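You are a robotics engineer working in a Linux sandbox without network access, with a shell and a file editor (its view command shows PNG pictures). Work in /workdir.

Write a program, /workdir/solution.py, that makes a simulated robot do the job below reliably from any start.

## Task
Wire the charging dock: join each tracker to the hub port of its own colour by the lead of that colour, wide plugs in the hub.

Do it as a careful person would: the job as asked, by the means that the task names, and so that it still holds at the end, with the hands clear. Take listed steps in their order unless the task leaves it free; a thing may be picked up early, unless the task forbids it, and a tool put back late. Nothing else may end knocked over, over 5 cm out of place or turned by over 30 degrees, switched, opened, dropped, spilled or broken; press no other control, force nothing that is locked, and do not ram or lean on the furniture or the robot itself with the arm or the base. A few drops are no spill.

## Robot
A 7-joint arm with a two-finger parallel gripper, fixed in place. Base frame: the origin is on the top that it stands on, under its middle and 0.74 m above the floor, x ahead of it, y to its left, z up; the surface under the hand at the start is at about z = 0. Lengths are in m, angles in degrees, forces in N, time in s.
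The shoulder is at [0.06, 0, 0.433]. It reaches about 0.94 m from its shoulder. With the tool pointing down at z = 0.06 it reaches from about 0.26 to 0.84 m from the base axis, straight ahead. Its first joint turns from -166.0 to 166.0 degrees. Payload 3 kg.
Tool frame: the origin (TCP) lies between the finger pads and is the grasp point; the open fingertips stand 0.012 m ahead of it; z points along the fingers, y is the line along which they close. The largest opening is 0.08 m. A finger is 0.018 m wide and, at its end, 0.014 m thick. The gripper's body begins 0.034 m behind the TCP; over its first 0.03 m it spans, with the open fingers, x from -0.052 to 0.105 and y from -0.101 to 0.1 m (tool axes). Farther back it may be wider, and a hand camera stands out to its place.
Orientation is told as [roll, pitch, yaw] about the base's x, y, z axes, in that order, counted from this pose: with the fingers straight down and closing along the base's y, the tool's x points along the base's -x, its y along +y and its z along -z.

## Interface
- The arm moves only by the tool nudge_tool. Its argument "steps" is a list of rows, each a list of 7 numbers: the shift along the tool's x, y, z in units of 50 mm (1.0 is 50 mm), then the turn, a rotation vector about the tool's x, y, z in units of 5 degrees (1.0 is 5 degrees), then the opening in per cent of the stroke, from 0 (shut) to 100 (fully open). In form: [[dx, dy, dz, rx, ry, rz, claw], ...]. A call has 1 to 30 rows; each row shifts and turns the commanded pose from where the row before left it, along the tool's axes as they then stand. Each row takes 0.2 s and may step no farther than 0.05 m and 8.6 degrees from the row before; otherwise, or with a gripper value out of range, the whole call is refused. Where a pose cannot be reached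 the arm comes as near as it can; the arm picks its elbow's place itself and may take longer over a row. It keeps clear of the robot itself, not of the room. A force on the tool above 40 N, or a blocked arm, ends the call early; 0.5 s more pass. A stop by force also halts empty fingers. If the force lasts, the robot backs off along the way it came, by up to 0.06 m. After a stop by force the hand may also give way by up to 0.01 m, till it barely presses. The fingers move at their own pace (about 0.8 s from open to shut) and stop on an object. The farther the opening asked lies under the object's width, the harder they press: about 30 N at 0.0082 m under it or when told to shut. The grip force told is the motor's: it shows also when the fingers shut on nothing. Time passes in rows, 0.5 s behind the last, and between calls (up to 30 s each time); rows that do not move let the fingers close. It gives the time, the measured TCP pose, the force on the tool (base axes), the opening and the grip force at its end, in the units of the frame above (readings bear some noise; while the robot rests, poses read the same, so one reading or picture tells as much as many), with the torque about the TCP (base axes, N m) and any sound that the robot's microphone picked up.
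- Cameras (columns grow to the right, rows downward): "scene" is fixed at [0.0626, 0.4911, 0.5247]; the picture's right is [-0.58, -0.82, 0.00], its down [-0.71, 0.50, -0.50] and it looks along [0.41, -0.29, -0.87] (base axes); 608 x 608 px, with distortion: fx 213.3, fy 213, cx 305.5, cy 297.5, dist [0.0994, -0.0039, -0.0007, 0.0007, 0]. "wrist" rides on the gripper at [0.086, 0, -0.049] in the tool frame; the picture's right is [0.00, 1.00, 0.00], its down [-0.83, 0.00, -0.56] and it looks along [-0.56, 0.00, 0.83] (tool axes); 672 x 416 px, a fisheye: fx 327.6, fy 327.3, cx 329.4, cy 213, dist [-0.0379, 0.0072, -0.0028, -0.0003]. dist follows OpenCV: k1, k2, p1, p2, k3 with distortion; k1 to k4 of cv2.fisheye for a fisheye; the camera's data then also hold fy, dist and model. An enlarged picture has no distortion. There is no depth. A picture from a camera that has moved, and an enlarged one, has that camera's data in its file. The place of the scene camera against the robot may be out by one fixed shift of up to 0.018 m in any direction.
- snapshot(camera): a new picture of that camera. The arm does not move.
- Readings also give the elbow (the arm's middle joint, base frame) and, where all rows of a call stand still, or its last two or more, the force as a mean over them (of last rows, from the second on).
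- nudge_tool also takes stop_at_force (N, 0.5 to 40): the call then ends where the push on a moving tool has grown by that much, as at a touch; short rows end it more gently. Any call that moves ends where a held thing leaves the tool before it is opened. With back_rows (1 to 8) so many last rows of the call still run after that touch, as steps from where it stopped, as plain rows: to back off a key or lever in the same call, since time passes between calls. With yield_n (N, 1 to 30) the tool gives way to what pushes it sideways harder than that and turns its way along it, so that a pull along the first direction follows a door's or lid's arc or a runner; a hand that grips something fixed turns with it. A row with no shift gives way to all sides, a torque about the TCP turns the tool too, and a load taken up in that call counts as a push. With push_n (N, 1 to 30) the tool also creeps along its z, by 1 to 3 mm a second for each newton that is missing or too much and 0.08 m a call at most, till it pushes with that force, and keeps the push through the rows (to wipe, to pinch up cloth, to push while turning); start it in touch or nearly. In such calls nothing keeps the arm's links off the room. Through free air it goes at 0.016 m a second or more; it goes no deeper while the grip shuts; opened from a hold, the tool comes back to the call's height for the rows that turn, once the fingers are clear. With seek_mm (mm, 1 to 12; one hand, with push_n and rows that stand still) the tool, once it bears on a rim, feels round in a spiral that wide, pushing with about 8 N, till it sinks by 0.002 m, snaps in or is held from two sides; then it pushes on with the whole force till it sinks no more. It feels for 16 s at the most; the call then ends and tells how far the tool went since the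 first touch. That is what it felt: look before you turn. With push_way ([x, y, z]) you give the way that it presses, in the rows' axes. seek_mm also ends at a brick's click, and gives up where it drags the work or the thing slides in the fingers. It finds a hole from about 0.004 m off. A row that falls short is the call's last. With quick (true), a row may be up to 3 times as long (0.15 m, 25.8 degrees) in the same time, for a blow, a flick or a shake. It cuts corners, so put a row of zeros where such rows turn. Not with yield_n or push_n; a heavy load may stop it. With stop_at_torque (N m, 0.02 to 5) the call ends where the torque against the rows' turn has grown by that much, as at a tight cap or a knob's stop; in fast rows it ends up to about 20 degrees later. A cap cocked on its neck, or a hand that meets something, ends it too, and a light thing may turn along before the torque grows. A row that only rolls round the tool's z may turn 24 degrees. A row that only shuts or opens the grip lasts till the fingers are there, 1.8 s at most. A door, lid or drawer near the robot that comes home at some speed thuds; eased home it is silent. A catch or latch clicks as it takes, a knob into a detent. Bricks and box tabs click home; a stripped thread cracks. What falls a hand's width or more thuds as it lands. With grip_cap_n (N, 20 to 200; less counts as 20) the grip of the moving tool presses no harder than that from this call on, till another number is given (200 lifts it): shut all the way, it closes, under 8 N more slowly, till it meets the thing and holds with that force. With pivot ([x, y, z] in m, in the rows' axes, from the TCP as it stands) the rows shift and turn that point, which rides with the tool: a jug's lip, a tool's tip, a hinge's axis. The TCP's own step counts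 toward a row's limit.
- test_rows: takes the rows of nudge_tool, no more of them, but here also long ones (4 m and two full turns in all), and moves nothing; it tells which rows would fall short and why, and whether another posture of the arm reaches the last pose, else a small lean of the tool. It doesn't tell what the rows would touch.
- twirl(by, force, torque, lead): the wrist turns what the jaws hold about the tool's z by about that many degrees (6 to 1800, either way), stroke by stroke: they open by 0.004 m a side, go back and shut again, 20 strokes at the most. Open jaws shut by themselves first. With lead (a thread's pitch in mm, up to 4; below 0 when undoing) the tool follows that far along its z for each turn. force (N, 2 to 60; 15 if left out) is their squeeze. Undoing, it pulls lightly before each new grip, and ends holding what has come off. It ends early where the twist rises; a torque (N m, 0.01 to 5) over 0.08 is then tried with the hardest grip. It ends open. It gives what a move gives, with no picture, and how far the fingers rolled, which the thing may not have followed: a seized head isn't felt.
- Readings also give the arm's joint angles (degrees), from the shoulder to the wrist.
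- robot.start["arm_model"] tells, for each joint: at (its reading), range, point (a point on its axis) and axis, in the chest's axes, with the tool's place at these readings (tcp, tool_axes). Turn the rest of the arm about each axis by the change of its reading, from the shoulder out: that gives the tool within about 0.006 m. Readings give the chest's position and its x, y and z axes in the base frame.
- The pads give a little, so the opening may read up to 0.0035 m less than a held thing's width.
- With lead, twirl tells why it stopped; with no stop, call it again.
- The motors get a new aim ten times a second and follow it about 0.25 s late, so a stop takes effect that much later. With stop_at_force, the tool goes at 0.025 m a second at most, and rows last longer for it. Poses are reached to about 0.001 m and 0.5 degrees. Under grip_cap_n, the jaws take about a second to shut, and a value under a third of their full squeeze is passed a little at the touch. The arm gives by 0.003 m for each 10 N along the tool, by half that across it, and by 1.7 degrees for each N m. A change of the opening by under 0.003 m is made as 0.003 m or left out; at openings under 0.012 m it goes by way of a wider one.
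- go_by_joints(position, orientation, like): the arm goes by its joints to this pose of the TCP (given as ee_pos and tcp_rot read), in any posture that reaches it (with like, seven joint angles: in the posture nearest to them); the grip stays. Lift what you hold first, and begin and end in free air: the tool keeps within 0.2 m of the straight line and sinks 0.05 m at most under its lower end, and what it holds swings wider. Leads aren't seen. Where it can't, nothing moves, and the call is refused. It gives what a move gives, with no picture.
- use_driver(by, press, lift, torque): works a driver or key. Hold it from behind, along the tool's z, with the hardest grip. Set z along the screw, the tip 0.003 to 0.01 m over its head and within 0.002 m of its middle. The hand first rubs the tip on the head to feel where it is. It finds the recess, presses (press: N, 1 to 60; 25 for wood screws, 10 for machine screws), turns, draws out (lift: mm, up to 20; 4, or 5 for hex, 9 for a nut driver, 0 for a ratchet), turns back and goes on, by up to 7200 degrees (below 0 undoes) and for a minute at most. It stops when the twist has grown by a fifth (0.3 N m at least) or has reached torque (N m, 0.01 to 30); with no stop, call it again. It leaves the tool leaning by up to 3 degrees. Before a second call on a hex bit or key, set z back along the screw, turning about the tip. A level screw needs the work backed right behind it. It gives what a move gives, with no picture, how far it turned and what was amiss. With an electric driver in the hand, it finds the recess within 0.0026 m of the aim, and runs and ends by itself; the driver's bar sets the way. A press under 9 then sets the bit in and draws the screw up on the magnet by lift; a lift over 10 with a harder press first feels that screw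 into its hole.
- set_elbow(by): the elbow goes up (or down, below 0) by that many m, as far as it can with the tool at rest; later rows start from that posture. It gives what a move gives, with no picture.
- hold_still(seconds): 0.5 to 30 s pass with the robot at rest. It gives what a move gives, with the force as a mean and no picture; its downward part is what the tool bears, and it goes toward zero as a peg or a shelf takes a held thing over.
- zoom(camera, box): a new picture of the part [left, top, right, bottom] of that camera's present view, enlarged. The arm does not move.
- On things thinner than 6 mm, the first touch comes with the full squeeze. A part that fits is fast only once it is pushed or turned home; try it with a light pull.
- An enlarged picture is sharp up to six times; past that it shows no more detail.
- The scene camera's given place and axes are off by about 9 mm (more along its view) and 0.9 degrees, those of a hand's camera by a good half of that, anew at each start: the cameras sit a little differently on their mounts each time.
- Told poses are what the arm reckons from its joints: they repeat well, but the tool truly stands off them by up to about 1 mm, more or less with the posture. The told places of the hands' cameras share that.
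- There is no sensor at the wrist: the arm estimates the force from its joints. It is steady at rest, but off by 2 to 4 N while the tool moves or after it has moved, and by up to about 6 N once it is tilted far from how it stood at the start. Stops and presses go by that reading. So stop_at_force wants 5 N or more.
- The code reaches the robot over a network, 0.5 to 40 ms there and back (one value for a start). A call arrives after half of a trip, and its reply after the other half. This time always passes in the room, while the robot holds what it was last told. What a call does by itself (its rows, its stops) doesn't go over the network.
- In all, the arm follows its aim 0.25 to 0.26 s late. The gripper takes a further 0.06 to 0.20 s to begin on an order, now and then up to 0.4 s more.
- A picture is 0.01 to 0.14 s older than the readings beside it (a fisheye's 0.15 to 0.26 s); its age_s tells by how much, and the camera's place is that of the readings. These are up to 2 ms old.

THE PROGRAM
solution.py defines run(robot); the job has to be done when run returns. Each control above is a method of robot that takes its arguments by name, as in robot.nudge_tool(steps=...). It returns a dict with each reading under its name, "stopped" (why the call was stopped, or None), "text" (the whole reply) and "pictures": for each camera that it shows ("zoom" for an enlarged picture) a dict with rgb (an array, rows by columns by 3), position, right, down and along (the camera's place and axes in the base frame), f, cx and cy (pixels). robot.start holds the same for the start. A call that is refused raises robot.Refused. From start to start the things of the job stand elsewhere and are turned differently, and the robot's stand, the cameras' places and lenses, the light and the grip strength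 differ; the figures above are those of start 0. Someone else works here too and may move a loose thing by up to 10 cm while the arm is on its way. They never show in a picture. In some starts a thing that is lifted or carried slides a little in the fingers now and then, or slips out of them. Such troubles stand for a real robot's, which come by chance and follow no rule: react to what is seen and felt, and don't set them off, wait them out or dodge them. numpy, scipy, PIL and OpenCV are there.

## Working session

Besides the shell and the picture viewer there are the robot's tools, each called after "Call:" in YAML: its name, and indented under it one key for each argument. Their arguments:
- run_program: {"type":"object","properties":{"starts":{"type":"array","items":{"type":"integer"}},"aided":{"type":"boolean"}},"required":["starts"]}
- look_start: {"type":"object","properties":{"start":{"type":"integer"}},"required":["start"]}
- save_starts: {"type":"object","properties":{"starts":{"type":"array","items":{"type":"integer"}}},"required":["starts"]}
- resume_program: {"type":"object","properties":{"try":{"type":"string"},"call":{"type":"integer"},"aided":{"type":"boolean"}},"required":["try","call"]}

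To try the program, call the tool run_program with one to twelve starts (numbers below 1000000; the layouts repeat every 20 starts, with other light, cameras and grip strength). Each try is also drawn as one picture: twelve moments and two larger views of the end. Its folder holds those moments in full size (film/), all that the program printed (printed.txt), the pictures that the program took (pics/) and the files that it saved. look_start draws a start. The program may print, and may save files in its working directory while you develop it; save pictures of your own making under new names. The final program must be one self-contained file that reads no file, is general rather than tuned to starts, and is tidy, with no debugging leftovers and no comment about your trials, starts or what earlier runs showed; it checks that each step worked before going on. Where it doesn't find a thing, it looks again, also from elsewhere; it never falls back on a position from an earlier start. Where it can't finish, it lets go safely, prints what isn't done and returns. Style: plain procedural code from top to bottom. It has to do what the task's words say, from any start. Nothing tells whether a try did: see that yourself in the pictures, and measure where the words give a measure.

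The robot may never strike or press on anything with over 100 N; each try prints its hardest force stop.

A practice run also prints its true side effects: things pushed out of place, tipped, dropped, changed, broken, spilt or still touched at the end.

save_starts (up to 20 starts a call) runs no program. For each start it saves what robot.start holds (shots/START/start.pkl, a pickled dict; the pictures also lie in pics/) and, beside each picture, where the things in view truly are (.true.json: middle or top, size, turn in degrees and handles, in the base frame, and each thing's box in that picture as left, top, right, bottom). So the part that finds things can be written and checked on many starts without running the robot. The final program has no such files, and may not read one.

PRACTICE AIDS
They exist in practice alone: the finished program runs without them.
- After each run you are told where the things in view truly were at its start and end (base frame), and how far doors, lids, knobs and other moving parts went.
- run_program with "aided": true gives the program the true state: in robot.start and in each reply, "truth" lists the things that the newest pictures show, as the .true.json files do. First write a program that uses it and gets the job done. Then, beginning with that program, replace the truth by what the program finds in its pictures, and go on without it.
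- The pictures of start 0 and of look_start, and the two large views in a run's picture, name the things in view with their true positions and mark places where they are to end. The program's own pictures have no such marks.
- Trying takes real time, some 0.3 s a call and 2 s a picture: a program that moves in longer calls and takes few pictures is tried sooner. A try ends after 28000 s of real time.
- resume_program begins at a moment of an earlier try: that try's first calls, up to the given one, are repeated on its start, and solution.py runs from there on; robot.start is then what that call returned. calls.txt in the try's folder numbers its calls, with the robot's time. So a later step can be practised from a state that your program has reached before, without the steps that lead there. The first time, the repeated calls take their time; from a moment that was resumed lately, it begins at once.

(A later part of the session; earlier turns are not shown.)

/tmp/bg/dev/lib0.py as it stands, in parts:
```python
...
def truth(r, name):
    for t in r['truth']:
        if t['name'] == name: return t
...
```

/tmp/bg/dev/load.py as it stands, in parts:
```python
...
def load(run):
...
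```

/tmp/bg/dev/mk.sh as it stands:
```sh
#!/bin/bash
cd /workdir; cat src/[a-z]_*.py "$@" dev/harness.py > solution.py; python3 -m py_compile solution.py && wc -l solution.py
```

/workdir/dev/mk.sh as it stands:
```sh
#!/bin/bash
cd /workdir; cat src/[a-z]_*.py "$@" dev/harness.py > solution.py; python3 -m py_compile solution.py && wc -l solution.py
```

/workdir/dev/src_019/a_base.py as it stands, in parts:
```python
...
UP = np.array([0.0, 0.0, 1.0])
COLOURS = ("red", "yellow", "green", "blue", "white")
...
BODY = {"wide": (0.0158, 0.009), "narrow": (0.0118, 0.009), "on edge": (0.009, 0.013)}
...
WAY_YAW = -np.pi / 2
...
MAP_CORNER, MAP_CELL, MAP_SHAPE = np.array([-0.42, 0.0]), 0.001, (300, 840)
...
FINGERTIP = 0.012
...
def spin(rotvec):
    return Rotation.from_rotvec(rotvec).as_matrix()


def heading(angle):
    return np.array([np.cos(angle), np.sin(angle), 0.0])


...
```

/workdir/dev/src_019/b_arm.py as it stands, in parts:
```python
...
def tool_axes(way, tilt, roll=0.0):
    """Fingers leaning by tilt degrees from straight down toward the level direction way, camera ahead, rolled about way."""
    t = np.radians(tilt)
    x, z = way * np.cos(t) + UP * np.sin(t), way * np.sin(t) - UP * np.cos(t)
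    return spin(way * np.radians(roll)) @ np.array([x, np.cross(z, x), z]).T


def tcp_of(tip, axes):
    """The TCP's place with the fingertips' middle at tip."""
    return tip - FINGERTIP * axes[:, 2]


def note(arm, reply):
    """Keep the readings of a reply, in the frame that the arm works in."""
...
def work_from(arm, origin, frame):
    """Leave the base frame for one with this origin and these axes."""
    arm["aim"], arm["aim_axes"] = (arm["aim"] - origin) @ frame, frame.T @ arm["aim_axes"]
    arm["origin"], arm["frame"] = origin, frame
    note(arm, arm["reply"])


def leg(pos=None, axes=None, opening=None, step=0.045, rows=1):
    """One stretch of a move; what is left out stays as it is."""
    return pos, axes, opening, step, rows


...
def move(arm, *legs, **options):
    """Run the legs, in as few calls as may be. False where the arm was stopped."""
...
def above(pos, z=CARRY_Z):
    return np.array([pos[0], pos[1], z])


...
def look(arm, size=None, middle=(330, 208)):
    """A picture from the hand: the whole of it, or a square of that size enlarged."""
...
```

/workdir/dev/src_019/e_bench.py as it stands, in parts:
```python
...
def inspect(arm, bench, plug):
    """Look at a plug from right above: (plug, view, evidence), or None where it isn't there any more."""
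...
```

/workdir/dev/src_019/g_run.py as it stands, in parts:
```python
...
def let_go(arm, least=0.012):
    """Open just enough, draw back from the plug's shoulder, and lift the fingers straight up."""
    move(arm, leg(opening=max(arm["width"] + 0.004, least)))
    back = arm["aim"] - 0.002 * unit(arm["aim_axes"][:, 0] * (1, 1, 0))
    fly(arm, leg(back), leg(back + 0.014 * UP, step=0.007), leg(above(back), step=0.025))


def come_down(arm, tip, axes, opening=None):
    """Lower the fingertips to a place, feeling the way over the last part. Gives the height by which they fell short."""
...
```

```bash
cd /workdir; cat > dev/y0.py <<'E'

PORTS={('green','wide'):-0.058,('red','wide'):-0.029,('yellow','wide'):0,('white','wide'):0.029,('blue','wide'):0.058,('green','narrow'):-0.262,('white','narrow'):-0.19,('blue','narrow'):-0.118,('red','narrow'):0.118,('yellow','narrow'):0.19}
CAL={44:([3.8,-4.22,4.14,6.03,7.5,8.66,5.54],[376.12,272.18,0.55,0.29]),50:([-0.68,-5.41,-9.57,-2.37,1.08,-4.97,13.06],[374.65,271.62,0.43,1.57]),
 82:([-2.75,2.33,-4.37,-0.25,-3.02,0.58,23.51],[274.75,270.73,-0.35,-2.22]),73:([1.72,-2.36,-3.27,-0.7,4.35,1.07,1.81],[374.62,270.75,0.54,-3.55]),
 98:([-0.66,0.35,2.14,-6.97,0.68,-4.34,1.5],[375.76,271.17,0.21,-0.64])}
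def setup(robot,n,loose):
    m,p=(np.array(a)/1000 for a in CAL[n])
    arm={"robot":robot,"mount":m,"opening":robot.start.get("gripper_width",0.022),"origin":np.zeros(3),"frame":np.eye(3),"popped":False}
    note(arm,robot.start if 'ee_pos' in robot.start else robot.hold_still(seconds=0.5)); work_from(arm,p[:3],spin(UP*p[3])); ports=PORTS
    bench={"ports":ports,"seated":set(ports)-set(loose),"proud":set(),"limits":dict.fromkeys(ports,0.018),"plugs":[],"tries":dict.fromkeys(ports,0),"moved":None,
             "reseated":dict.fromkeys(ports,0),"missed":{port:[] for port in ports},"map":{c:np.zeros(MAP_SHAPE,np.float32) for c in COLOURS},"curl":1}
    return arm,bench
def true(arm,port,label=''):
    t=arm["robot"].truth[f"{port[1]} {port[0]} plug"]; c=(np.array(t['centre'])-arm['origin'])@arm['frame']
    print('>',label,'true',(c*1000).round(),t['yaw'],t['tilt'],t['foot_top_z'],'tip',((arm['pos']+FINGERTIP*arm['axes'][:,2])*1000).round(1),'w',arm['width'],arm['reply']['force'],(arm['reply']['stopped'] or '')[:40]); return c,t['foot_top_z'][1]
def see(arm,bench,port):
    c,top=true(arm,port); plug={"colour":port[0],"kind":port[1],"pose":np.r_[c,WAY_YAW,0]}
    plug,view,evidence=inspect(arm,bench,plug)
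    print("=====",round(plug["score"],2),(plug["pose"][:2]*1000).round(1),round((np.degrees(plug["pose"][3])+270)%360-180),plug["on edge"],round(plug["wideness"],2))
    return plug,view,evidence,top
E
cat > dev/y1.py <<'E'
def turn_flat(arm,plug,port,side,edge,roll=16,extra=0.001):
    way=heading(plug["pose"][3]); aside=side*np.cross(UP,way); gap=BODY[port[1]][0]+extra
    axes=tool_axes(way,2,side*roll)
    tip=above(plug["pose"][:3]+aside*(edge-gap/2*np.cos(np.radians(roll))),0.003)
    print('--- side',side,'edge',edge,'roll',roll,'gap',gap)
    come_down(arm,tip,axes,gap); true(arm,port,'down')
    down=(arm['aim_axes'].T@-UP).tolist()
    for k in range(3):
        move(arm,leg(arm['aim']+0.007*aside,step=0.0012),push_n=6,push_way=down); arm['aim']=arm['pos']; true(arm,port,'drag')
        if k==1: look(arm,200,(330,290))
    here=arm['aim']+FINGERTIP*arm['aim_axes'][:,2]
    level=tool_axes(way,14)
    if here[2]<0.008:
        move(arm,leg(tcp_of(above(here,0.0025),level),level,step=0.002),stop_at_force=7); true(arm,port,'level')
    move(arm,leg(opening=0)); true(arm,port,'shut')
    look(arm,200,(330,290))
def run(robot):
    port=('yellow','narrow'); arm,bench=setup(robot,82,[port,('blue','wide'),('blue','narrow'),('white','wide'),('white','narrow')])
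    for side,edge in ((1,0),(-1,0),(1,0.002),(-1,0.002),(1,-0.002),(-1,-0.002)):
        plug,view,evidence,top=see(arm,bench,port)
        if not plug['on edge']: return
        turn_flat(arm,plug,port,side,edge)
        if arm['width']>0.004: move(arm,leg(arm['aim']-0.012*side*np.cross(UP,heading(plug['pose'][3])),step=0.005))
        let_go(arm,0.022)
E
dev/mk.sh dev/y0.py dev/y1.py
```

```text
1581 solution.py
```

Call:
resume_program:
  try: "019_start82"
  call: 133
  aided: true

```text
start 82: the program ran to its end; ended at 356 s after 77 calls; force stops 0; side effects: none; picture: runs/020_start82/film.png
truly, at the start (base frame, m): red lead middle [0.381, 0.537, 0.0]; wide red plug middle [0.411, 0.438, 0.005], turned -180.0 degrees; narrow red plug middle [0.351, 0.439, 0.005], turned -180.0 degrees; yellow lead middle [0.427, 0.41, 0.004]; wide yellow plug middle [0.441, 0.309, 0.005], turned 171.0 degrees; narrow yellow plug middle [0.382, 0.319, 0.005], turned 171.0 degrees; green lead middle [0.283, 0.427, 0.002]; wide green plug middle [0.25, 0.329, 0.005], turned 145.0 degrees; narrow green plug middle [0.202, 0.364, 0.005], turned 145.0 degrees; blue lead middle [0.11, 0.455, 0.002]; wide blue plug middle [0.143, 0.356, 0.005], turned -179.0 degrees; narrow blue plug middle [0.083, 0.356, 0.005], turned -179.0 degrees; white lead middle [0.012, 0.473, 0.002]; wide white plug middle [0.046, 0.375, 0.005], turned -178.0 degrees; narrow white plug middle [-0.014, 0.374, 0.005], turned -178.0 degrees; cooler middle [-0.158, 0.443, 0.053], turned 180.0 degrees
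truly, at the end (base frame, m): red lead middle [0.349, 0.356, 0.023]; wide red plug middle [0.246, 0.285, 0.034], turned 179.0 degrees; narrow red plug middle [0.394, 0.286, 0.034], turned 177.0 degrees; yellow lead middle [0.393, 0.385, 0.018]; wide yellow plug middle [0.276, 0.285, 0.034], turned 177.0 degrees; narrow yellow plug middle [0.51, 0.482, 0.009], turned -139.0 degrees; green lead middle [0.117, 0.369, 0.019]; wide green plug middle [0.217, 0.285, 0.035], turned 180.0 degrees; narrow green plug middle [0.014, 0.286, 0.034], turned 178.0 degrees; blue lead middle [0.11, 0.455, 0.002]; wide blue plug middle [0.143, 0.356, 0.005], turned -179.0 degrees; narrow blue plug middle [0.083, 0.356, 0.005], turned -179.0 degrees; white lead middle [0.012, 0.473, 0.002]; wide white plug middle [0.046, 0.375, 0.005], turned -178.0 degrees; narrow white plug middle [-0.014, 0.374, 0.005], turned -178.0 degrees
real s 483 cpu 10.1
```

```bash
cd /workdir; grep -v '^  #' runs/020_start82/trace.txt; ls runs/020_start82 runs/020_start82/pics | head -60
```

```text
>  true [237. 194.  12.] -129.0 65 [-0.003, 0.027] tip [218.5 219.9 112.5] w 0.0223 [-1.4, -1.5, 0.6] 
===== 0.71 [237.7 195.3] 129 True -0.15
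--- side 1 edge 0 roll 16 gap 0.012799999999999999
> down true [237. 194.   7.] -51.0 90 [0.0, 0.015] tip [241.4 191.8  11.7] w 0.0132 [1.5, 1.2, 1.6] stopped in row 9: the force on the tool 
> drag true [235. 196.   7.] -52.0 90 [0.0, 0.015] tip [237.6 196.    9.4] w 0.0134 [0.7, 0.4, 4.2] 
> drag true [232. 201.   7.] -52.0 90 [0.0, 0.015] tip [234.8 201.    8.7] w 0.0134 [3.5, -2.7, 5.3] 
> drag true [229. 206.   7.] -53.0 90 [0.0, 0.015] tip [231.6 206.2   8.8] w 0.0137 [2.1, -3.3, 6.9] 
> shut true [226. 209.   7.] -54.0 90 [0.0, 0.014] tip [228.9 210.8  13.5] w 0.0 [-0.2, 5.4, 16.0] 
>  true [233. 205.  11.] -138.0 68 [-0.002, 0.025] tip [227.2 205.7  75.9] w 0.0221 [0.3, -1.7, 0.8] 
===== 0.74 [234.8 207.4] 130 True -0.15
--- side -1 edge 0 roll 16 gap 0.012799999999999999
> down true [233. 205.   7.] -50.0 90 [0.0, 0.014] tip [231.2 212.4  11.8] w 0.013 [1.9, -0.6, 3.9] stopped in row 9: the force on the tool 
> drag true [235. 202.   7.] 130.0 90 [0.0, 0.015] tip [235.1 207.3  11.7] w 0.013 [0.7, -0.5, 6.0] 
> drag true [237. 201.  11.] -139.0 72 [-0.002, 0.023] tip [239.8 201.4   8.2] w 0.013 [-0.2, 0.7, 2.3] 
> drag true [240. 198.  11.] -141.0 71 [-0.002, 0.024] tip [243.3 197.6   6.4] w 0.0132 [-2.7, 2.1, 5.4] 
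> level true [243. 198.  11.] -142.0 71 [-0.002, 0.023] tip [244.3 196.9   6. ] w 0.013 [1.3, -1.8, 1.7] stopped in row 2: the force on the tool 
> shut true [242. 199.  11.] -100.0 74 [-0.002, 0.024] tip [243.4 197.6   5.8] w 0.0084 [1.1, -2.2, 1.8] 
>  true [237. 207.  11.] -140.0 71 [-0.002, 0.023] tip [234.4 204.8  78.6] w 0.0223 [1.0, 0.5, 0.8] 
===== 0.75 [239.1 208.1] 129 True -0.2
--- side 1 edge 0.002 roll 16 gap 0.012799999999999999
> down true [237. 207.   7.] -51.0 90 [0.0, 0.014] tip [241.  205.1  11.6] w 0.0132 [-0.1, -0.2, 2.8] stopped in row 9: the force on the tool 
> drag true [235. 209.   8.] -52.0 90 [0.0, 0.015] tip [237.4 210.8   9.9] w 0.0111 [0.9, -1.3, 6.0] 
> drag true [231. 213.  10.] -140.0 76 [-0.002, 0.021] tip [232.4 215.5   6.7] w 0.0139 [0.5, -2.3, 4.0] 
> drag true [227. 217.  10.] -135.0 74 [-0.002, 0.022] tip [228.8 220.4   6.5] w 0.0141 [0.8, -5.9, 7.2] 
> level true [225. 218.  10.] -135.0 73 [-0.002, 0.023] tip [227.6 222.1   5.8] w 0.0139 [1.1, -0.2, 2.1] stopped in row 2: the force on the tool 
> shut true [225. 218.  11.] 178.0 75 [-0.002, 0.023] tip [228.1 221.8   5.7] w 0.0082 [2.0, -0.6, 0.6] 
>  true [232. 209.  10.] -137.0 72 [-0.002, 0.023] tip [233.4 211.1  78.2] w 0.0223 [0.6, -0.5, 0.3] 
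===== 0.75 [233.7 210.1] 132 True -0.27
--- side -1 edge 0.002 roll 16 gap 0.012799999999999999
> down true [232. 209.   6.] 123.0 90 [0.0, 0.012] tip [231.2 213.6  11.2] w 0.0132 [0.6, -0.4, 2.7] stopped in row 9: the force on the tool 
> drag true [235. 206.   8.] 131.0 90 [0.0, 0.015] tip [236.2 207.4   9.3] w 0.0134 [0.9, 0.4, 5.2] 
> drag true [237. 202.   8.] 132.0 90 [0.0, 0.015] tip [239.  203.6   9. ] w 0.0134 [-3.1, -0.3, 7.0] 
> drag true [242. 197.   7.] 133.0 90 [0.0, 0.015] tip [243.8 199.2   9.9] w 0.0113 [-2.9, 1.0, 6.8] 
> shut true [243. 198.   7.] 134.0 90 [0.0, 0.015] tip [245.9 199.9  15.5] w 0.0 [0.6, 0.6, 17.1] 
>  true [241. 199.   9.] -142.0 79 [-0.001, 0.019] tip [243.2 196.1  76.1] w 0.0221 [1.4, -1.8, 0.9] 
===== 0.77 [241.7 199.3] 128 True -0.56
--- side 1 edge -0.002 roll 16 gap 0.012799999999999999
> down true [241. 199.   6.] -40.0 90 [0.0, 0.012] tip [247.  193.   11.3] w 0.013 [0.8, -0.8, 2.2] stopped in row 9: the force on the tool 
> drag true [239. 202.   8.] -53.0 90 [0.0, 0.015] tip [243.2 198.7  11.9] w 0.0132 [0.5, -1.2, 6.9] 
> drag true [237. 204.   7.] -53.0 90 [0.0, 0.015] tip [239.1 203.5   9.2] w 0.0132 [2.9, -1.8, 5.5] 
> drag true [234. 209.   7.] -53.0 90 [0.0, 0.015] tip [236.2 208.3   9. ] w 0.0134 [2.6, -3.8, 6.9] 
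> shut true [231. 213.   7.] -53.0 90 [0.0, 0.014] tip [233.7 212.4  13.1] w 0.0 [-2.5, 3.0, 14.5] 
>  true [233. 212.   9.] -139.0 79 [-0.001, 0.019] tip [233.1 207.6  75.4] w 0.0221 [1.3, -0.6, 1.5] 
===== 0.76 [234.8 214.5] 130 True -0.28
--- side -1 edge -0.002 roll 16 gap 0.012799999999999999
> down true [234. 212.   7.] -48.0 90 [0.0, 0.013] tip [229.8 220.9  11.4] w 0.013 [1.4, 0.5, 5.4] stopped in row 9: the force on the tool 
> drag true [236. 209.   6.] 132.0 90 [0.0, 0.013] tip [232.6 215.6  11.4] w 0.0128 [-1.2, 1.6, 5.8] 
> drag true [239. 206.   8.] 132.0 90 [0.0, 0.015] tip [238.3 209.7  11.8] w 0.0132 [0.5, -0.3, 6.4] 
> drag true [239. 205.   9.] -140.0 78 [-0.001, 0.02] tip [241.9 204.7   9.9] w 0.013 [0.4, -0.9, 3.4] 
> shut true [241. 204.  10.] -78.0 81 [-0.001, 0.021] tip [241.9 204.7   9.8] w 0.0082 [0.4, -0.8, 3.4] 
runs/020_start82:
calls.txt
film
film.png
log.pkl
pics
printed.txt
solution.py
trace.txt

runs/020_start82/pics:
163_zoom.json
163_zoom.png
169_zoom.json
169_zoom.png
172_zoom.json
172_zoom.png
176_zoom.json
176_zoom.png
182_zoom.json
182_zoom.png
186_zoom.json
186_zoom.png
192_zoom.json
192_zoom.png
197_zoom.json
197_zoom.png
202_zoom.json
202_zoom.png
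207_zoom.json
207_zoom.png
213_zoom.json
213_zoom.png
216_zoom.json
216_zoom.png
220_zoom.json
220_zoom.png
226_zoom.json
226_zoom.png
229_zoom.json
229_zoom.png
233_zoom.json
233_zoom.png
239_zoom.json
239_zoom.png
242_zoom.json
242_zoom.png
```

```bash
cd /workdir; python3 - <<'E'
import cv2,numpy as np
ims=[]
for n in (169,172,182,186,197,202,213,216,226,229,239,242):
    im=cv2.imread(f'runs/020_start82/pics/{n}_zoom.png'); im=cv2.resize(im,(450,450),interpolation=cv2.INTER_AREA); cv2.putText(im,str(n),(5,22),0,0.8,(0,0,255),2); ims.append(im)
cv2.imwrite('/tmp/m.png',np.vstack([np.hstack(ims[i:i+4]) for i in (0,4,8)]))
E
cat runs/020_start82/trace.txt | head -24 | cut -c1-220
```

```text
>  true [237. 194.  12.] -129.0 65 [-0.003, 0.027] tip [218.5 219.9 112.5] w 0.0223 [-1.4, -1.5, 0.6] 
  #1 227.1 [0.5124, 0.5067, 0.1222] [0.4, 32.3, 90.3] F [1.3, -0.3, 1.7] w 0.0223 0.0 [54, 67, 0, 57, -18, 84, -30]  
  #2 zoom {'camera': 'wrist', 'box': [165, 5, 495, 335]}
===== 0.71 [237.7 195.3] 129 True -0.15
--- side 1 edge 0 roll 16 gap 0.012799999999999999
  #3 232.9 [0.5178, 0.4579, 0.0573] [-16.1, 1.8, -142.1] F [1.6, -0.5, 2.6] w 0.0132 0.1 [6, 64, 38, 98, -36, 30, -160]  
  #4 235.3 [0.5183, 0.4591, 0.0229] [-16.1, 1.8, -142.1] F [1.5, 1.2, 1.6] w 0.0132 0.1 [7, 69, 36, 95, -37, 29, -161]  stopped in row 9: the force on the tool changed by as much as was asked; the commanded pose now lies
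> down true [237. 194.   7.] -51.0 90 [0.0, 0.015] tip [241.4 191.8  11.7] w 0.0132 [1.5, 1.2, 1.6] stopped in row 9: the force on the tool 
  #5 237.0 [0.5145, 0.4634, 0.0206] [-16.1, 1.8, -142.2] F [0.7, 0.4, 4.2] w 0.0134 0.5 [8, 69, 36, 95, -38, 29, -160]  
> drag true [235. 196.   7.] -52.0 90 [0.0, 0.015] tip [237.6 196.    9.4] w 0.0134 [0.7, 0.4, 4.2] 
  #6 238.7 [0.5117, 0.4684, 0.0199] [-15.9, 1.8, -142.2] F [3.5, -2.7, 5.3] w 0.0134 1.4 [9, 69, 36, 94, -38, 29, -160]  
> drag true [232. 201.   7.] -52.0 90 [0.0, 0.015] tip [234.8 201.    8.7] w 0.0134 [3.5, -2.7, 5.3] 
  #7 zoom {'camera': 'wrist', 'box': [230, 190, 430, 390]}
  #8 240.4 [0.5085, 0.4736, 0.02] [-15.8, 2.0, -142.2] F [2.1, -3.3, 6.9] w 0.0137 1.4 [10, 69, 35, 94, -38, 28, -159]  
> drag true [229. 206.   7.] -53.0 90 [0.0, 0.015] tip [231.6 206.2   8.8] w 0.0137 [2.1, -3.3, 6.9] 
  #9 241.3 [0.5058, 0.4781, 0.0247] [-16.2, 2.2, -142.2] F [-0.2, 5.4, 16.0] w 0.0 29.3 [10, 69, 36, 94, -38, 28, -159]  
> shut true [226. 209.   7.] -54.0 90 [0.0, 0.014] tip [228.9 210.8  13.5] w 0.0 [-0.2, 5.4, 16.0] 
  #10 zoom {'camera': 'wrist', 'box': [230, 190, 430, 390]}
  #11 243.0 [0.5057, 0.4779, 0.0245] [-16.2, 2.2, -142.2] F [3.6, 0.2, 2.1] w 0.0221 0.1 [10, 69, 36, 94, -38, 28, -159]  
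  #12 244.7 [0.5041, 0.4731, 0.0871] [-15.9, 1.9, -142.3] F [0.3, -1.7, 0.8] w 0.0221 0.1 [6, 61, 40, 101, -36, 32, -158]  
>  true [233. 205.  11.] -138.0 68 [-0.002, 0.025] tip [227.2 205.7  75.9] w 0.0221 [0.3, -1.7, 0.8] 
  #13 248.8 [0.5061, 0.5067, 0.1212] [-0.4, 31.9, 89.7] F [-0.1, -1.3, 3.8] w 0.0221 0.0 [54, 65, 0, 60, -19, 82, -29]  
  #14 zoom {'camera': 'wrist', 'box': [165, 5, 495, 335]}
===== 0.74 [234.8 207.4] 130 True -0.15
```

View /tmp/m.png

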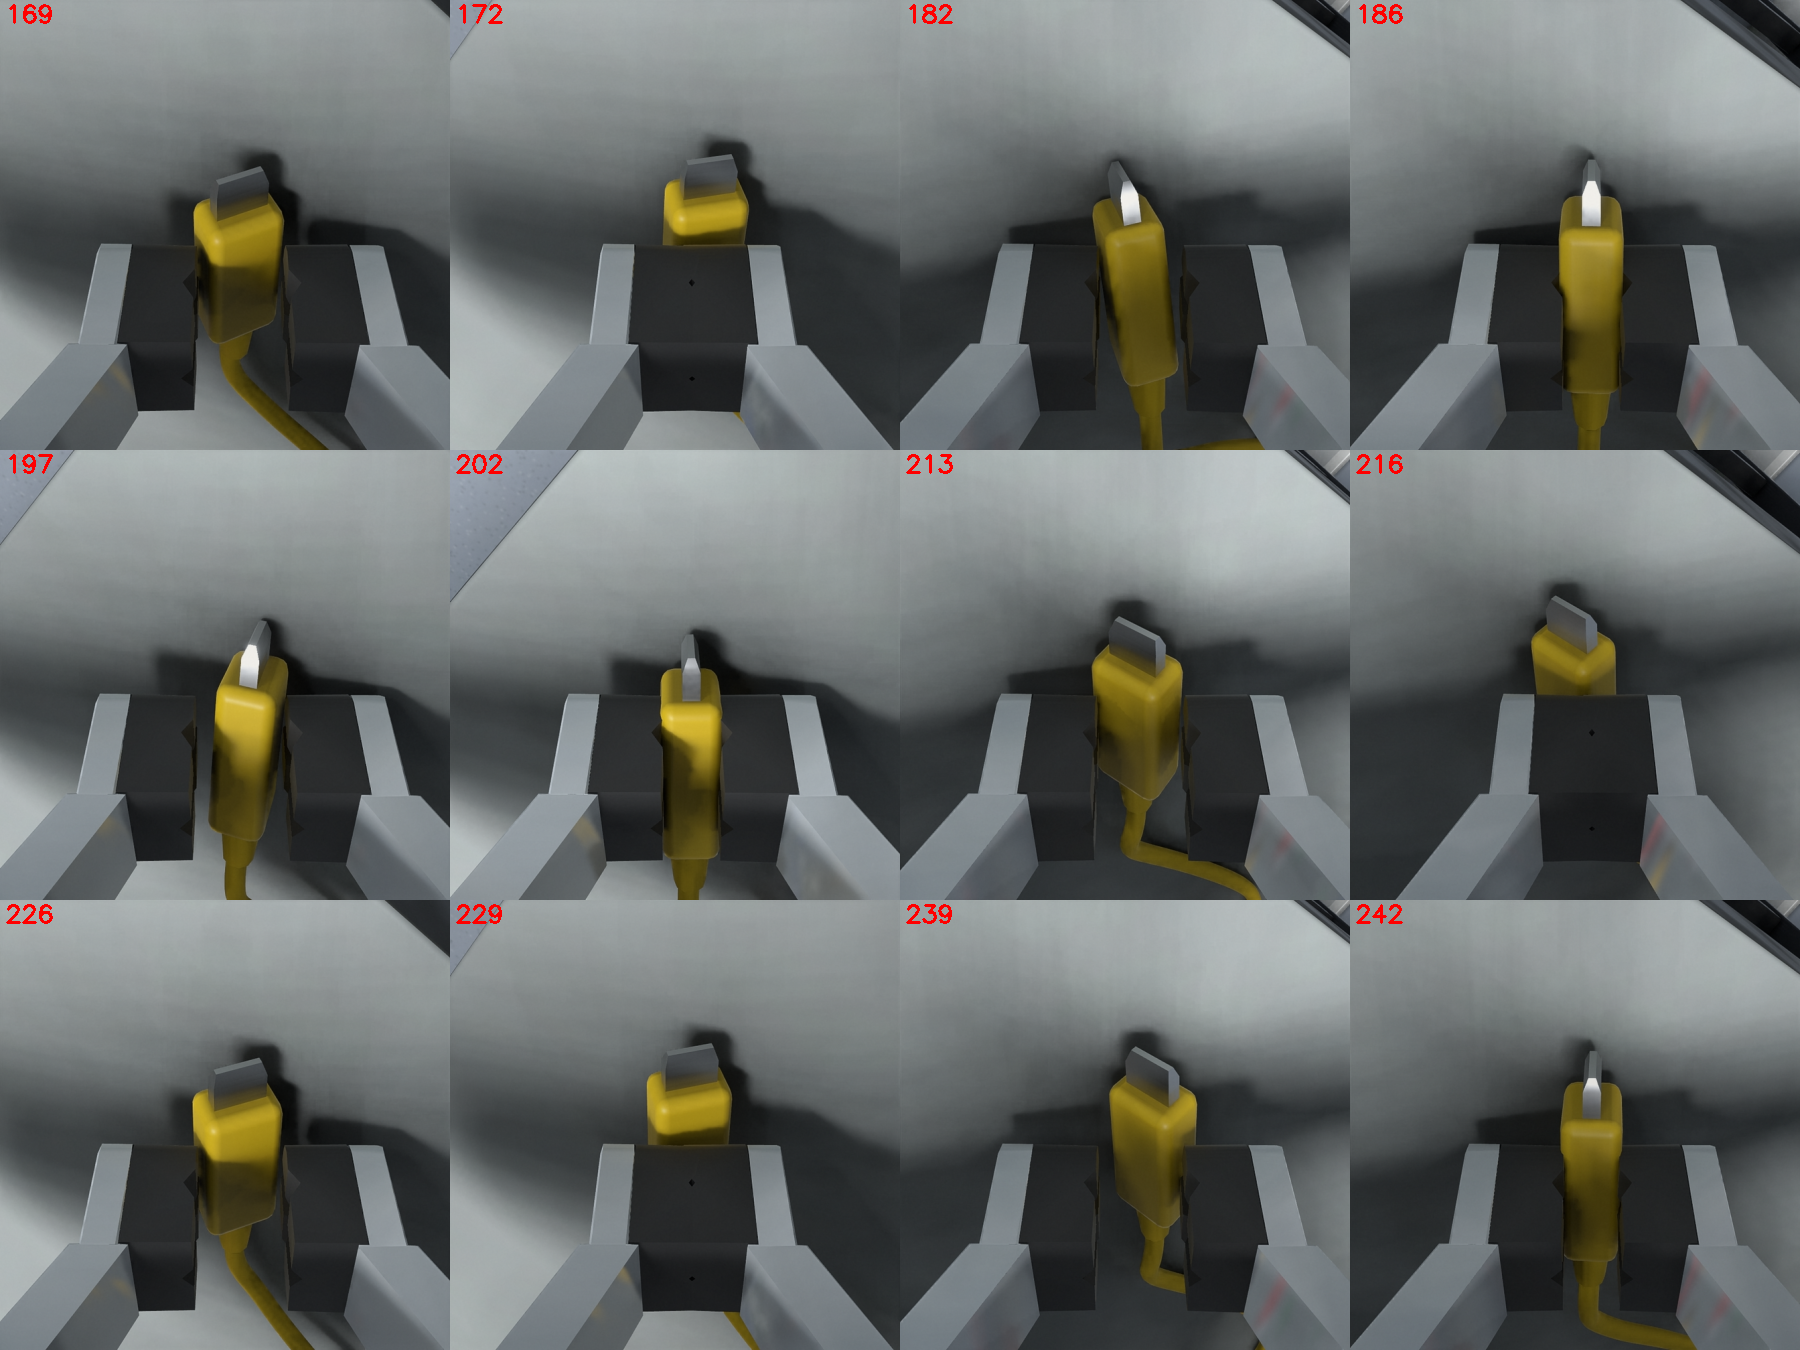

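```bash
cd /workdir; cat > dev/flat.py <<'E'
import mujoco, numpy as np, sys, itertools
from scipy.spatial.transform import Rotation as R
def model(w,mf,mt):
    return mujoco.MjModel.from_xml_string(f'''<mujoco><option timestep="0.001" cone="elliptic" impratio="10" integrator="implicitfast"/>
<default><geom solref="0.004 1" solimp="0.95 0.99 0.0005" condim="3"/></default>
<worldbody><geom type="plane" size="1 1 .1" friction="{mt}"/>
<body name="p" pos="0 0 {w/2}"><joint type="slide" axis="0 1 0" stiffness="1" damping="0.3" armature="0.05"/><joint type="slide" axis="0 0 1" damping="0.3" armature="0.05"/><joint type="hinge" axis="-1 0 0" stiffness="0.001" damping="0.00004" armature="2e-6"/>
<geom type="box" size="0.013 0.0045 {w/2}" mass="0.004" friction="0.1"/></body>
<body name="h" gravcomp="1"><joint type="slide" axis="0 1 0"/><joint type="slide" axis="0 0 1"/><joint type="hinge" axis="1 0 0"/><inertial pos="0 0 0" mass="2" diaginertia=".02 .02 .02"/>
<body gravcomp="1"><joint type="slide" axis="0 1 0" armature="0.2"/><geom type="box" pos="0 0.007 0.012" size="0.009 0.007 0.012" friction="{mf}" mass="0.02" contype="2" conaffinity="1"/></body>
<body gravcomp="1"><joint type="slide" axis="0 -1 0" armature="0.2"/><geom type="box" pos="0 -0.007 0.012" size="0.009 0.007 0.012" friction="{mf}" mass="0.02" contype="2" conaffinity="1"/></body>
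</body></worldbody></mujoco>''')
def trial(w,mf,mt,err,lean,P,verbose=False):
    m=model(w,mf,mt); d=mujoco.MjData(m); m.qpos_spring[2]=np.radians(lean)
    roll=np.radians(P['roll']); gap=w+P['extra']
    aim=np.array([P['edge']+err-gap/2*np.cos(roll),w+0.002-gap/2*np.sin(roll),roll,gap/2,gap/2]); d.qpos[3:]=aim
    K=np.array([6600,3300,34,4000,4000]); D=np.array([300,250,1.5,60,60]); m.dof_damping[3:]=D; most=0
    def go(to,T):
        nonlocal aim,most
        n=int(T/0.001); a0=aim.copy()
        for i in range(n):
            aim=a0+(to-a0)*(i+1)/n; f=K*(aim-d.qpos[3:]); f[3:]=np.clip(f[3:],-30,30); d.qfrc_applied[3:]=f; mujoco.mj_step(m,d)
            most=max(most,abs(f[1]-D[1]*d.qvel[4]))
        if verbose: print((d.qpos[[0,1,3,4]]*1000).round(1),np.degrees(d.qpos[2]).round(),f.round(1))
    go(aim+[0,-0.002-P['pre'],0,0,0],0.3); start=aim.copy()
    floor=(gap/2+0.014)*np.sin(roll)
    for y,z in P['path']:
        to=start+[y*w,0,0,0,0]; to[1]=start[1]+(floor-P['dig']-start[1])*z; go(to,0.8)
    to=aim.copy(); to[2]=0; to[1]=0.0; go(to,0.6); caged=np.degrees(d.qpos[2])
    to=aim.copy(); to[3:]=0; go(to,0.5); go(to,0.3)
    return np.degrees(d.qpos[2]),(d.qpos[6]+d.qpos[7])*1000,most,caged
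def table(w,P):
    print(w,P); tot=0
    for mf,mt in ((1,0.5),(1,0.8),(1.5,1.0),(0.7,0.6)):
        s=''
        for lean in (-20,10):
            for err in np.arange(-4,4.1,1)/1000:
                a,wd,most,c=trial(w,mf,mt,err,lean,P); ok=abs(a-90)<6 and abs(wd-w*1000)<1; tot+=ok
                s+=' ok ' if ok else ' e  ' if abs(a)<8 else ' 0  ' if wd<2 else 'j%2d '%a
            s+='|'
        print(mf,mt,s,round(most))
    print('total',tot)
if __name__=='__main__':
    base=dict(roll=16,extra=0.002,edge=0,pre=0.002,dig=0.001,path=[(0.6,0),(1.2,1.0),(1.3,1)])
    print(trial(0.012,1,0.7,0,0,base,True))
    for ch in ({},dict(roll=8),dict(roll=3),dict(extra=0.001),dict(roll=8,path=[(0.6,0),(1.1,0.6),(1.3,1)])):
        table(0.012,dict(base,**ch))
E
time python3 dev/flat.py
```

```text
[ 0.  -0.  -6.8 10. ] 0.0 [ 0.7 -6.3 -0.  -0.6 -0. ]
[ 4.2  1.5  0.3 10.1] 35.0 [ 1.3 -6.7 -0.  -3.2  0. ]
[6.1 1.3 6.8 5.9] 49.0 [ 5.7 -3.7  0.1 -0.2 -2.4]
[7.6 1.4 8.3 5.9] 48.0 [ 4.  -3.7  0.1 -0.4 -2.6]
[8.8 0.1 8.9 0.7] 73.0 [-0.  -2.2 -0.7 -0.1 -0.1]
[ 9.  -0.2  9.   0.3] 76.0 [ -0.6  -0.9   0.  -27.4 -26.8]
[ 8.9 -0.3  8.9  0.1] 78.0 [ -0.2  -0.4   0.  -26.8 -26.6]
(np.float64(77.85867305776512), np.float64(13.342065473530154), np.float64(8.487304794051903), np.float64(72.50734960078579))
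0.012 {'roll': 16, 'extra': 0.002, 'edge': 0, 'pre': 0.002, 'dig': 0.001, 'path': [(0.6, 0), (1.2, 1.0), (1.3, 1)]}
1 0.5 j77 j77 j77 j77 j77 j-8  e   e   e  | e   e   ok j77 j77 j77 j77  e   e  | 6
1 0.8  ok  ok j79 j79 j77 j76  e   e   e  | ok  ok  ok  ok  ok  ok  ok  e   e  | 6
1.5 1.0  ok  ok  ok  ok  e   e   e   e   e  | ok  ok  ok  ok  e   e   ok  e   e  | 6
0.7 0.6 j77 j77 j77 j77 j77 j77  e   e   e  | e  j78 j78 j78 j78 j78 j78  e   e  | 6
total 19
0.012 {'roll': 8, 'extra': 0.002, 'edge': 0, 'pre': 0.002, 'dig': 0.001, 'path': [(0.6, 0), (1.2, 1.0), (1.3, 1)]}
1 0.5 j76 j75 j75 j75 j75  e   e   e   e  | e   e  j77 j76 j76 j76 j76  e   e  | 6
1 0.8 j76 j76 j76 j75 j75 j76  e   e   e  |j77 j77 j76 j76 j76 j76 j76 j76  e  | 6
1.5 1.0 j81  ok j77  e  j81  e   e   e   e  | ok  ok  ok  ok  ok  ok j79  ok  e  | 13
0.7 0.6 j76 j76 j76 j76 j76 j76  e   e   e  | e  j77 j77 j77 j77 j77 j77  e   e  | 6
total 8
0.012 {'roll': 3, 'extra': 0.002, 'edge': 0, 'pre': 0.002, 'dig': 0.001, 'path': [(0.6, 0), (1.2, 1.0), (1.3, 1)]}
1 0.5 j70 j63 j63 j63 j63  e   e   e   e  | e   e  j71  e   e  j64 j64  e   e  | 6
1 0.8 j65 j64 j64 j64 j63 j64  e  j73  e  |j66 j65 j66 j65 j65 j66 j66  e   e  | 6
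1.5 1.0 j73 j78  ok j67 j76 j70 j81  e   e  |j78 j73  ok  ok  ok  ok  ok  ok  e  | 11
0.7 0.6 j71 j71 j71 j71 j71 j71  e   e   e  | e  j72 j72 j72  e  j72 j72  e   e  | 6
total 7
0.012 {'roll': 16, 'extra': 0.001, 'edge': 0, 'pre': 0.002, 'dig': 0.001, 'path': [(0.6, 0), (1.2, 1.0), (1.3, 1)]}
1 0.5  ok  ok  ok  ok j55 j52  e   e   e  | e   e   ok  ok  ok  ok j54 j48  e  | 6
1 0.8  ok  ok  ok  ok  ok  e   e   e   e  | ok  ok  ok  ok  ok  ok  e   e   e  | 6
1.5 1.0  ok  ok  ok  ok  ok  e   e   e   e  | ok  ok  ok  ok  ok  ok  e  j89 j89 | 29
0.7 0.6  ok  ok  ok  ok  ok  e   e   e   e  | e   ok  ok  ok  ok  ok  e   e   e  | 6
total 40
0.012 {'roll': 8, 'extra': 0.002, 'edge': 0, 'pre': 0.002, 'dig': 0.001, 'path': [(0.6, 0), (1.1, 0.6), (1.3, 1)]}
1 0.5 j76  e  j76 j76 j76  e   e   e   e  | e   e  j77  e   e  j77 j77  e   e  | 6
1 0.8 j77 j77 j77 j77 j76 j77  e   e   e  |j79 j79 j79 j79 j79 j77 j77  e   e  | 6
1.5 1.0 j80 j77  ok j77  ok j83  e   e   e  | ok j78  ok  ok j81 j77 j80 j81  e  | 17
0.7 0.6 j76 j76 j76 j76 j76 j76  e   e   e  | e  j77 j77 j77 j77 j77 j77  e   e  | 6
total 5
real	2m11.506s
user	1m36.586s
sys	0m0.620s
```

```bash
cd /workdir; cat > dev/y1.py <<'E'
def turn_flat(arm,plug,port,side,edge,roll=16,extra=0.001,dig=0.002):
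    way=heading(plug["pose"][3]); aside=side*np.cross(UP,way); width=BODY[port[1]][0]; gap=width+extra
    axes=tool_axes(way,2,side*roll)
    tip=above(plug["pose"][:3]+aside*(edge-gap/2*np.cos(np.radians(roll))),0.003)
    print('--- side',side,'edge',edge,'roll',roll,'gap',gap)
    come_down(arm,tip,axes,gap); true(arm,port,'down')
    here=arm['aim']+FINGERTIP*arm['aim_axes'][:,2]-0.002*UP
    floor=(gap/2+0.014)*np.sin(np.radians(roll))
    low=above(here+1.25*width*aside,floor-dig)
    move(arm,leg(tcp_of(here,axes),axes),leg(tcp_of(here+0.6*width*aside,axes),step=0.002),leg(tcp_of(low,axes),step=0.002)); true(arm,port,'low')
    level=tool_axes(way,2)
    move(arm,leg(tcp_of(above(low,-0.0005),level),level,rows=4)); true(arm,port,'level')
    look(arm,200,(330,290))
    move(arm,leg(opening=0)); true(arm,port,'shut')
def run(robot):
    port=('yellow','narrow'); arm,bench=setup(robot,82,[port,('blue','wide'),('blue','narrow'),('white','wide'),('white','narrow')])
    for side,edge,extra in ((1,-0.001,0.001),(-1,-0.001,0.001),(1,-0.001,0.002),(-1,-0.001,0.002),(1,-0.003,0.0015),(-1,-0.003,0.0015)):
        plug,view,evidence,top=see(arm,bench,port)
        if not plug['on edge']: return
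        turn_flat(arm,plug,port,side,edge,extra=extra)
        move(arm,leg(arm['aim']+0.003*UP),leg(arm['aim']+0.003*UP-0.012*side*np.cross(UP,heading(plug['pose'][3])),step=0.005)); true(arm,port,'up')
        let_go(arm,0.022)
E
dev/mk.sh dev/y0.py dev/y1.py
```

```text
1579 solution.py
```

Call:
resume_program:
  try: "019_start82"
  call: 133
  aided: true

```text
start 82: the program ran to its end; ended at 348 s after 66 calls; force stops 2, the hardest at 40 N; side effects: none; picture: runs/021_start82/film.png
truly, at the start (base frame, m): red lead middle [0.381, 0.537, 0.0]; wide red plug middle [0.411, 0.438, 0.005], turned -180.0 degrees; narrow red plug middle [0.351, 0.439, 0.005], turned -180.0 degrees; yellow lead middle [0.427, 0.41, 0.004]; wide yellow plug middle [0.441, 0.309, 0.005], turned 171.0 degrees; narrow yellow plug middle [0.382, 0.319, 0.005], turned 171.0 degrees; green lead middle [0.283, 0.427, 0.002]; wide green plug middle [0.25, 0.329, 0.005], turned 145.0 degrees; narrow green plug middle [0.202, 0.364, 0.005], turned 145.0 degrees; blue lead middle [0.11, 0.455, 0.002]; wide blue plug middle [0.143, 0.356, 0.005], turned -179.0 degrees; narrow blue plug middle [0.083, 0.356, 0.005], turned -179.0 degrees; white lead middle [0.012, 0.473, 0.002]; wide white plug middle [0.046, 0.375, 0.005], turned -178.0 degrees; narrow white plug middle [-0.014, 0.374, 0.005], turned -178.0 degrees; cooler middle [-0.158, 0.443, 0.053], turned 180.0 degrees
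truly, at the end (base frame, m): red lead middle [0.349, 0.356, 0.023]; wide red plug middle [0.246, 0.285, 0.034], turned 179.0 degrees; narrow red plug middle [0.394, 0.286, 0.034], turned 177.0 degrees; yellow lead middle [0.396, 0.378, 0.016]; wide yellow plug middle [0.276, 0.285, 0.034], turned 177.0 degrees; narrow yellow plug middle [0.529, 0.457, 0.007], turned 125.0 degrees; green lead middle [0.117, 0.369, 0.019]; wide green plug middle [0.217, 0.285, 0.035], turned 180.0 degrees; narrow green plug middle [0.014, 0.286, 0.034], turned 178.0 degrees; blue lead middle [0.11, 0.455, 0.002]; wide blue plug middle [0.143, 0.356, 0.005], turned -179.0 degrees; narrow blue plug middle [0.083, 0.356, 0.005], turned -179.0 degrees; white lead middle [0.012, 0.473, 0.002]; wide white plug middle [0.046, 0.375, 0.005], turned -178.0 degrees; narrow white plug middle [-0.014, 0.374, 0.005], turned -178.0 degrees
real s 494 cpu 9.1
```

```bash
cd /workdir; grep -v '^  #' runs/021_start82/trace.txt; cat > dev/zm.py <<'E'
import cv2,numpy as np,sys,glob,json
ims=[]
for f in sorted(glob.glob(sys.argv[1]+'/pics/*_zoom.png')):
    j=json.load(open(f[:-3]+'json')); im=cv2.imread(f)
    if j['position'][2]>0.12: continue
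    im=cv2.resize(im,(450,450),interpolation=cv2.INTER_AREA); cv2.putText(im,f.split('/')[-1][:3],(5,22),0,0.8,(0,0,255),2); ims.append(im)
c=4 if len(ims)>6 else 3
while len(ims)%c: ims.append(0*ims[0])
cv2.imwrite('/tmp/m.png',np.vstack([np.hstack(ims[i:i+c]) for i in range(0,len(ims),c)]))
E
python3 dev/zm.py runs/021_start82
```

```text
>  true [237. 194.  12.] -129.0 65 [-0.003, 0.027] tip [218.5 219.9 112.5] w 0.0223 [-1.4, -1.5, 0.6] 
===== 0.71 [237.9 195.6] 129 True -0.23
--- side 1 edge -0.001 roll 16 gap 0.012799999999999999
> down true [236. 194.   7.] -52.0 90 [0.0, 0.014] tip [241.6 190.7  12. ] w 0.0132 [0.7, 0.2, 2.0] stopped in row 9: the force on the tool 
> low true [234. 199.   7.] -54.0 90 [0.0, 0.015] tip [236.2 200.    8.7] w 0.0139 [1.5, -5.8, 13.2] 
> level true [235. 200.  11.] -134.0 69 [-0.002, 0.025] tip [233.6 200.8   0.9] w 0.0132 [1.5, -0.5, 2.6] stopped in row 4: the force on the tool 
> shut true [234. 201.  11.] -142.0 68 [-0.002, 0.025] tip [233.6 200.7   0.9] w 0.009 [0.9, -0.9, 2.4] 
> up true [241. 192.  14.] -142.0 68 [0.001, 0.028] tip [241.6 191.5   3.9] w 0.009 [1.5, 0.8, 0.7] 
>  true [240. 193.  12.] -134.0 66 [-0.003, 0.027] tip [239.3 190.   78. ] w 0.0221 [2.7, -0.2, 1.9] 
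===== 0.72 [242.1 194.4] 126 True -0.12
--- side -1 edge -0.001 roll 16 gap 0.012799999999999999
> down true [240. 192.   7.] -55.0 90 [0.0, 0.014] tip [238.1 200.6  12. ] w 0.013 [1.5, -0.9, 3.1] stopped in row 9: the force on the tool 
> low true [243. 188.   6.] 126.0 90 [0.0, 0.011] tip [246.4 189.7   6.3] w 0.0113 [-1.0, -1.0, 10.1] 
> level true [244. 188.   5.] 126.0 90 [0.0, 0.009] tip [247.  189.2   4.8] w 0.0111 [-0.5, -1.1, 13.7] 
> shut true [244. 188.   5.] 126.0 90 [0.0, 0.009] tip [247.1 189.2   4.7] w 0.0111 [-0.4, -1.3, 12.3] 
> up true [238. 196.   5.] 126.0 90 [0.0, 0.009] tip [240.7 198.    4.6] w 0.0111 [3.2, -2.8, 6.3] 
>  true [237. 200.   7.] 137.0 90 [0.0, 0.013] tip [237.5 196.4  77.9] w 0.0223 [1.1, 0.2, 2.2] 
===== 0.78 [237.8 201.3] 136 True -0.19
--- side 1 edge -0.001 roll 16 gap 0.0138
> down true [237. 200.   6.] 137.0 90 [0.0, 0.013] tip [243.2 196.6  11.1] w 0.0143 [0.2, 0.2, 2.2] stopped in row 9: the force on the tool 
> low true [234. 203.   6.] -44.0 90 [0.0, 0.012] tip [235.  203.9   6.1] w 0.0122 [3.7, -4.4, 9.0] 
> level true [232. 205.   5.] -44.0 90 [0.0, 0.009] tip [234.  206.2   2.1] w 0.0122 [3.6, -3.6, 8.5] 
> shut true [232. 205.   5.] -44.0 90 [0.0, 0.009] tip [234.  206.3   2.1] w 0.0115 [2.7, -2.9, 8.5] 
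> up true [239. 197.   5.] -44.0 90 [0.0, 0.009] tip [240.9 198.1   2.3] w 0.0115 [0.6, 1.5, 2.4] 
>  true [241. 196.   6.] 134.0 90 [0.0, 0.013] tip [239.3 196.2  77.6] w 0.0225 [2.4, -0.5, 0.1] 
===== 0.78 [242.4 195.9] 134 True -0.27
--- side -1 edge -0.001 roll 16 gap 0.0138
> down true [241. 196.   6.] 132.0 90 [0.0, 0.012] tip [237.  202.   11.2] w 0.0134 [-0.5, -0.3, 3.5] stopped in row 9: the force on the tool 
> low true [244. 193.   7.] 134.0 90 [0.0, 0.014] tip [244.6 192.8   6.4] w 0.0139 [-4.9, -1.0, 9.6] 
> level true [246. 191.   8.] 136.0 82 [-0.001, 0.016] tip [246.6 191.3   1. ] w 0.0139 [-4.2, -0.2, 8.4] 
> shut true [247. 191.   8.] 136.0 82 [-0.001, 0.016] tip [247.1 190.6   0.6] w 0.0126 [-3.8, -0.5, 7.3] 
> up true [238. 199.   8.] 134.0 84 [0.001, 0.015] tip [238.6 199.1   1.9] w 0.0118 [0.8, -1.1, 2.4] 
>  true [239. 201.   7.] 135.0 90 [0.0, 0.013] tip [237.3 197.8  77.4] w 0.0216 [0.3, -1.2, 0.8] 
===== 0.78 [240.2 202.1] 134 True -0.21
--- side 1 edge -0.003 roll 16 gap 0.0133
> down true [239. 202.   6.] 135.0 90 [0.0, 0.013] tip [246.2 195.7  11.2] w 0.0139 [0.8, -0.6, 3.5] stopped in row 9: the force on the tool 
> low true [236. 206.   8.] -47.0 90 [0.0, 0.015] tip [237.2 205.6   8.2] w 0.0143 [0.4, -1.0, 11.6] 
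> level true [237. 205.   5.] -46.0 90 [0.0, 0.009] tip [237.3 204.7   2.2] w 0.0115 [-1.7, -5.2, 9.8] 
> shut true [237. 205.   5.] -46.0 90 [0.0, 0.009] tip [237.3 204.9   2.2] w 0.0115 [0.0, -3.0, 8.3] 
> up true [244. 196.   5.] -46.0 90 [0.0, 0.009] tip [244.5 196.5   2.2] w 0.0115 [-0.3, -0.3, 2.1] 
>  true [245. 195.   7.] 132.0 90 [0.0, 0.013] tip [242.7 195.4  78.1] w 0.0216 [2.1, 0.0, 0.4] 
===== 0.78 [245.9 195.7] 132 True -0.3
--- side -1 edge -0.003 roll 16 gap 0.0133
> down true [246. 195.   6.] 91.0 90 [0.0, 0.012] tip [240. 203.  11.] w 0.0137 [1.0, -1.2, 4.4] stopped in row 9: the force on the tool 
> low true [253. 189.   6.] 122.0 90 [0.0, 0.012] tip [248.2 196.1  10.6] w 0.0132 [-6.2, 3.0, 15.8] 
> level true [253. 189.   6.] 131.0 90 [0.0, 0.013] tip [248.2 196.   12.9] w 0.0128 [-9.7, -2.6, 30.1] 
> shut true [253. 188.   6.] -54.0 90 [0.0, 0.012] tip [252.2 191.7  13.2] w 0.0 [0.1, -1.2, 6.1] stopped in row 1: the force on the tool 
> up true [254. 187.   7.] 125.0 90 [0.0, 0.013] tip [244.6 200.3  16.1] w 0.0 [0.8, -1.1, 1.9] 
```

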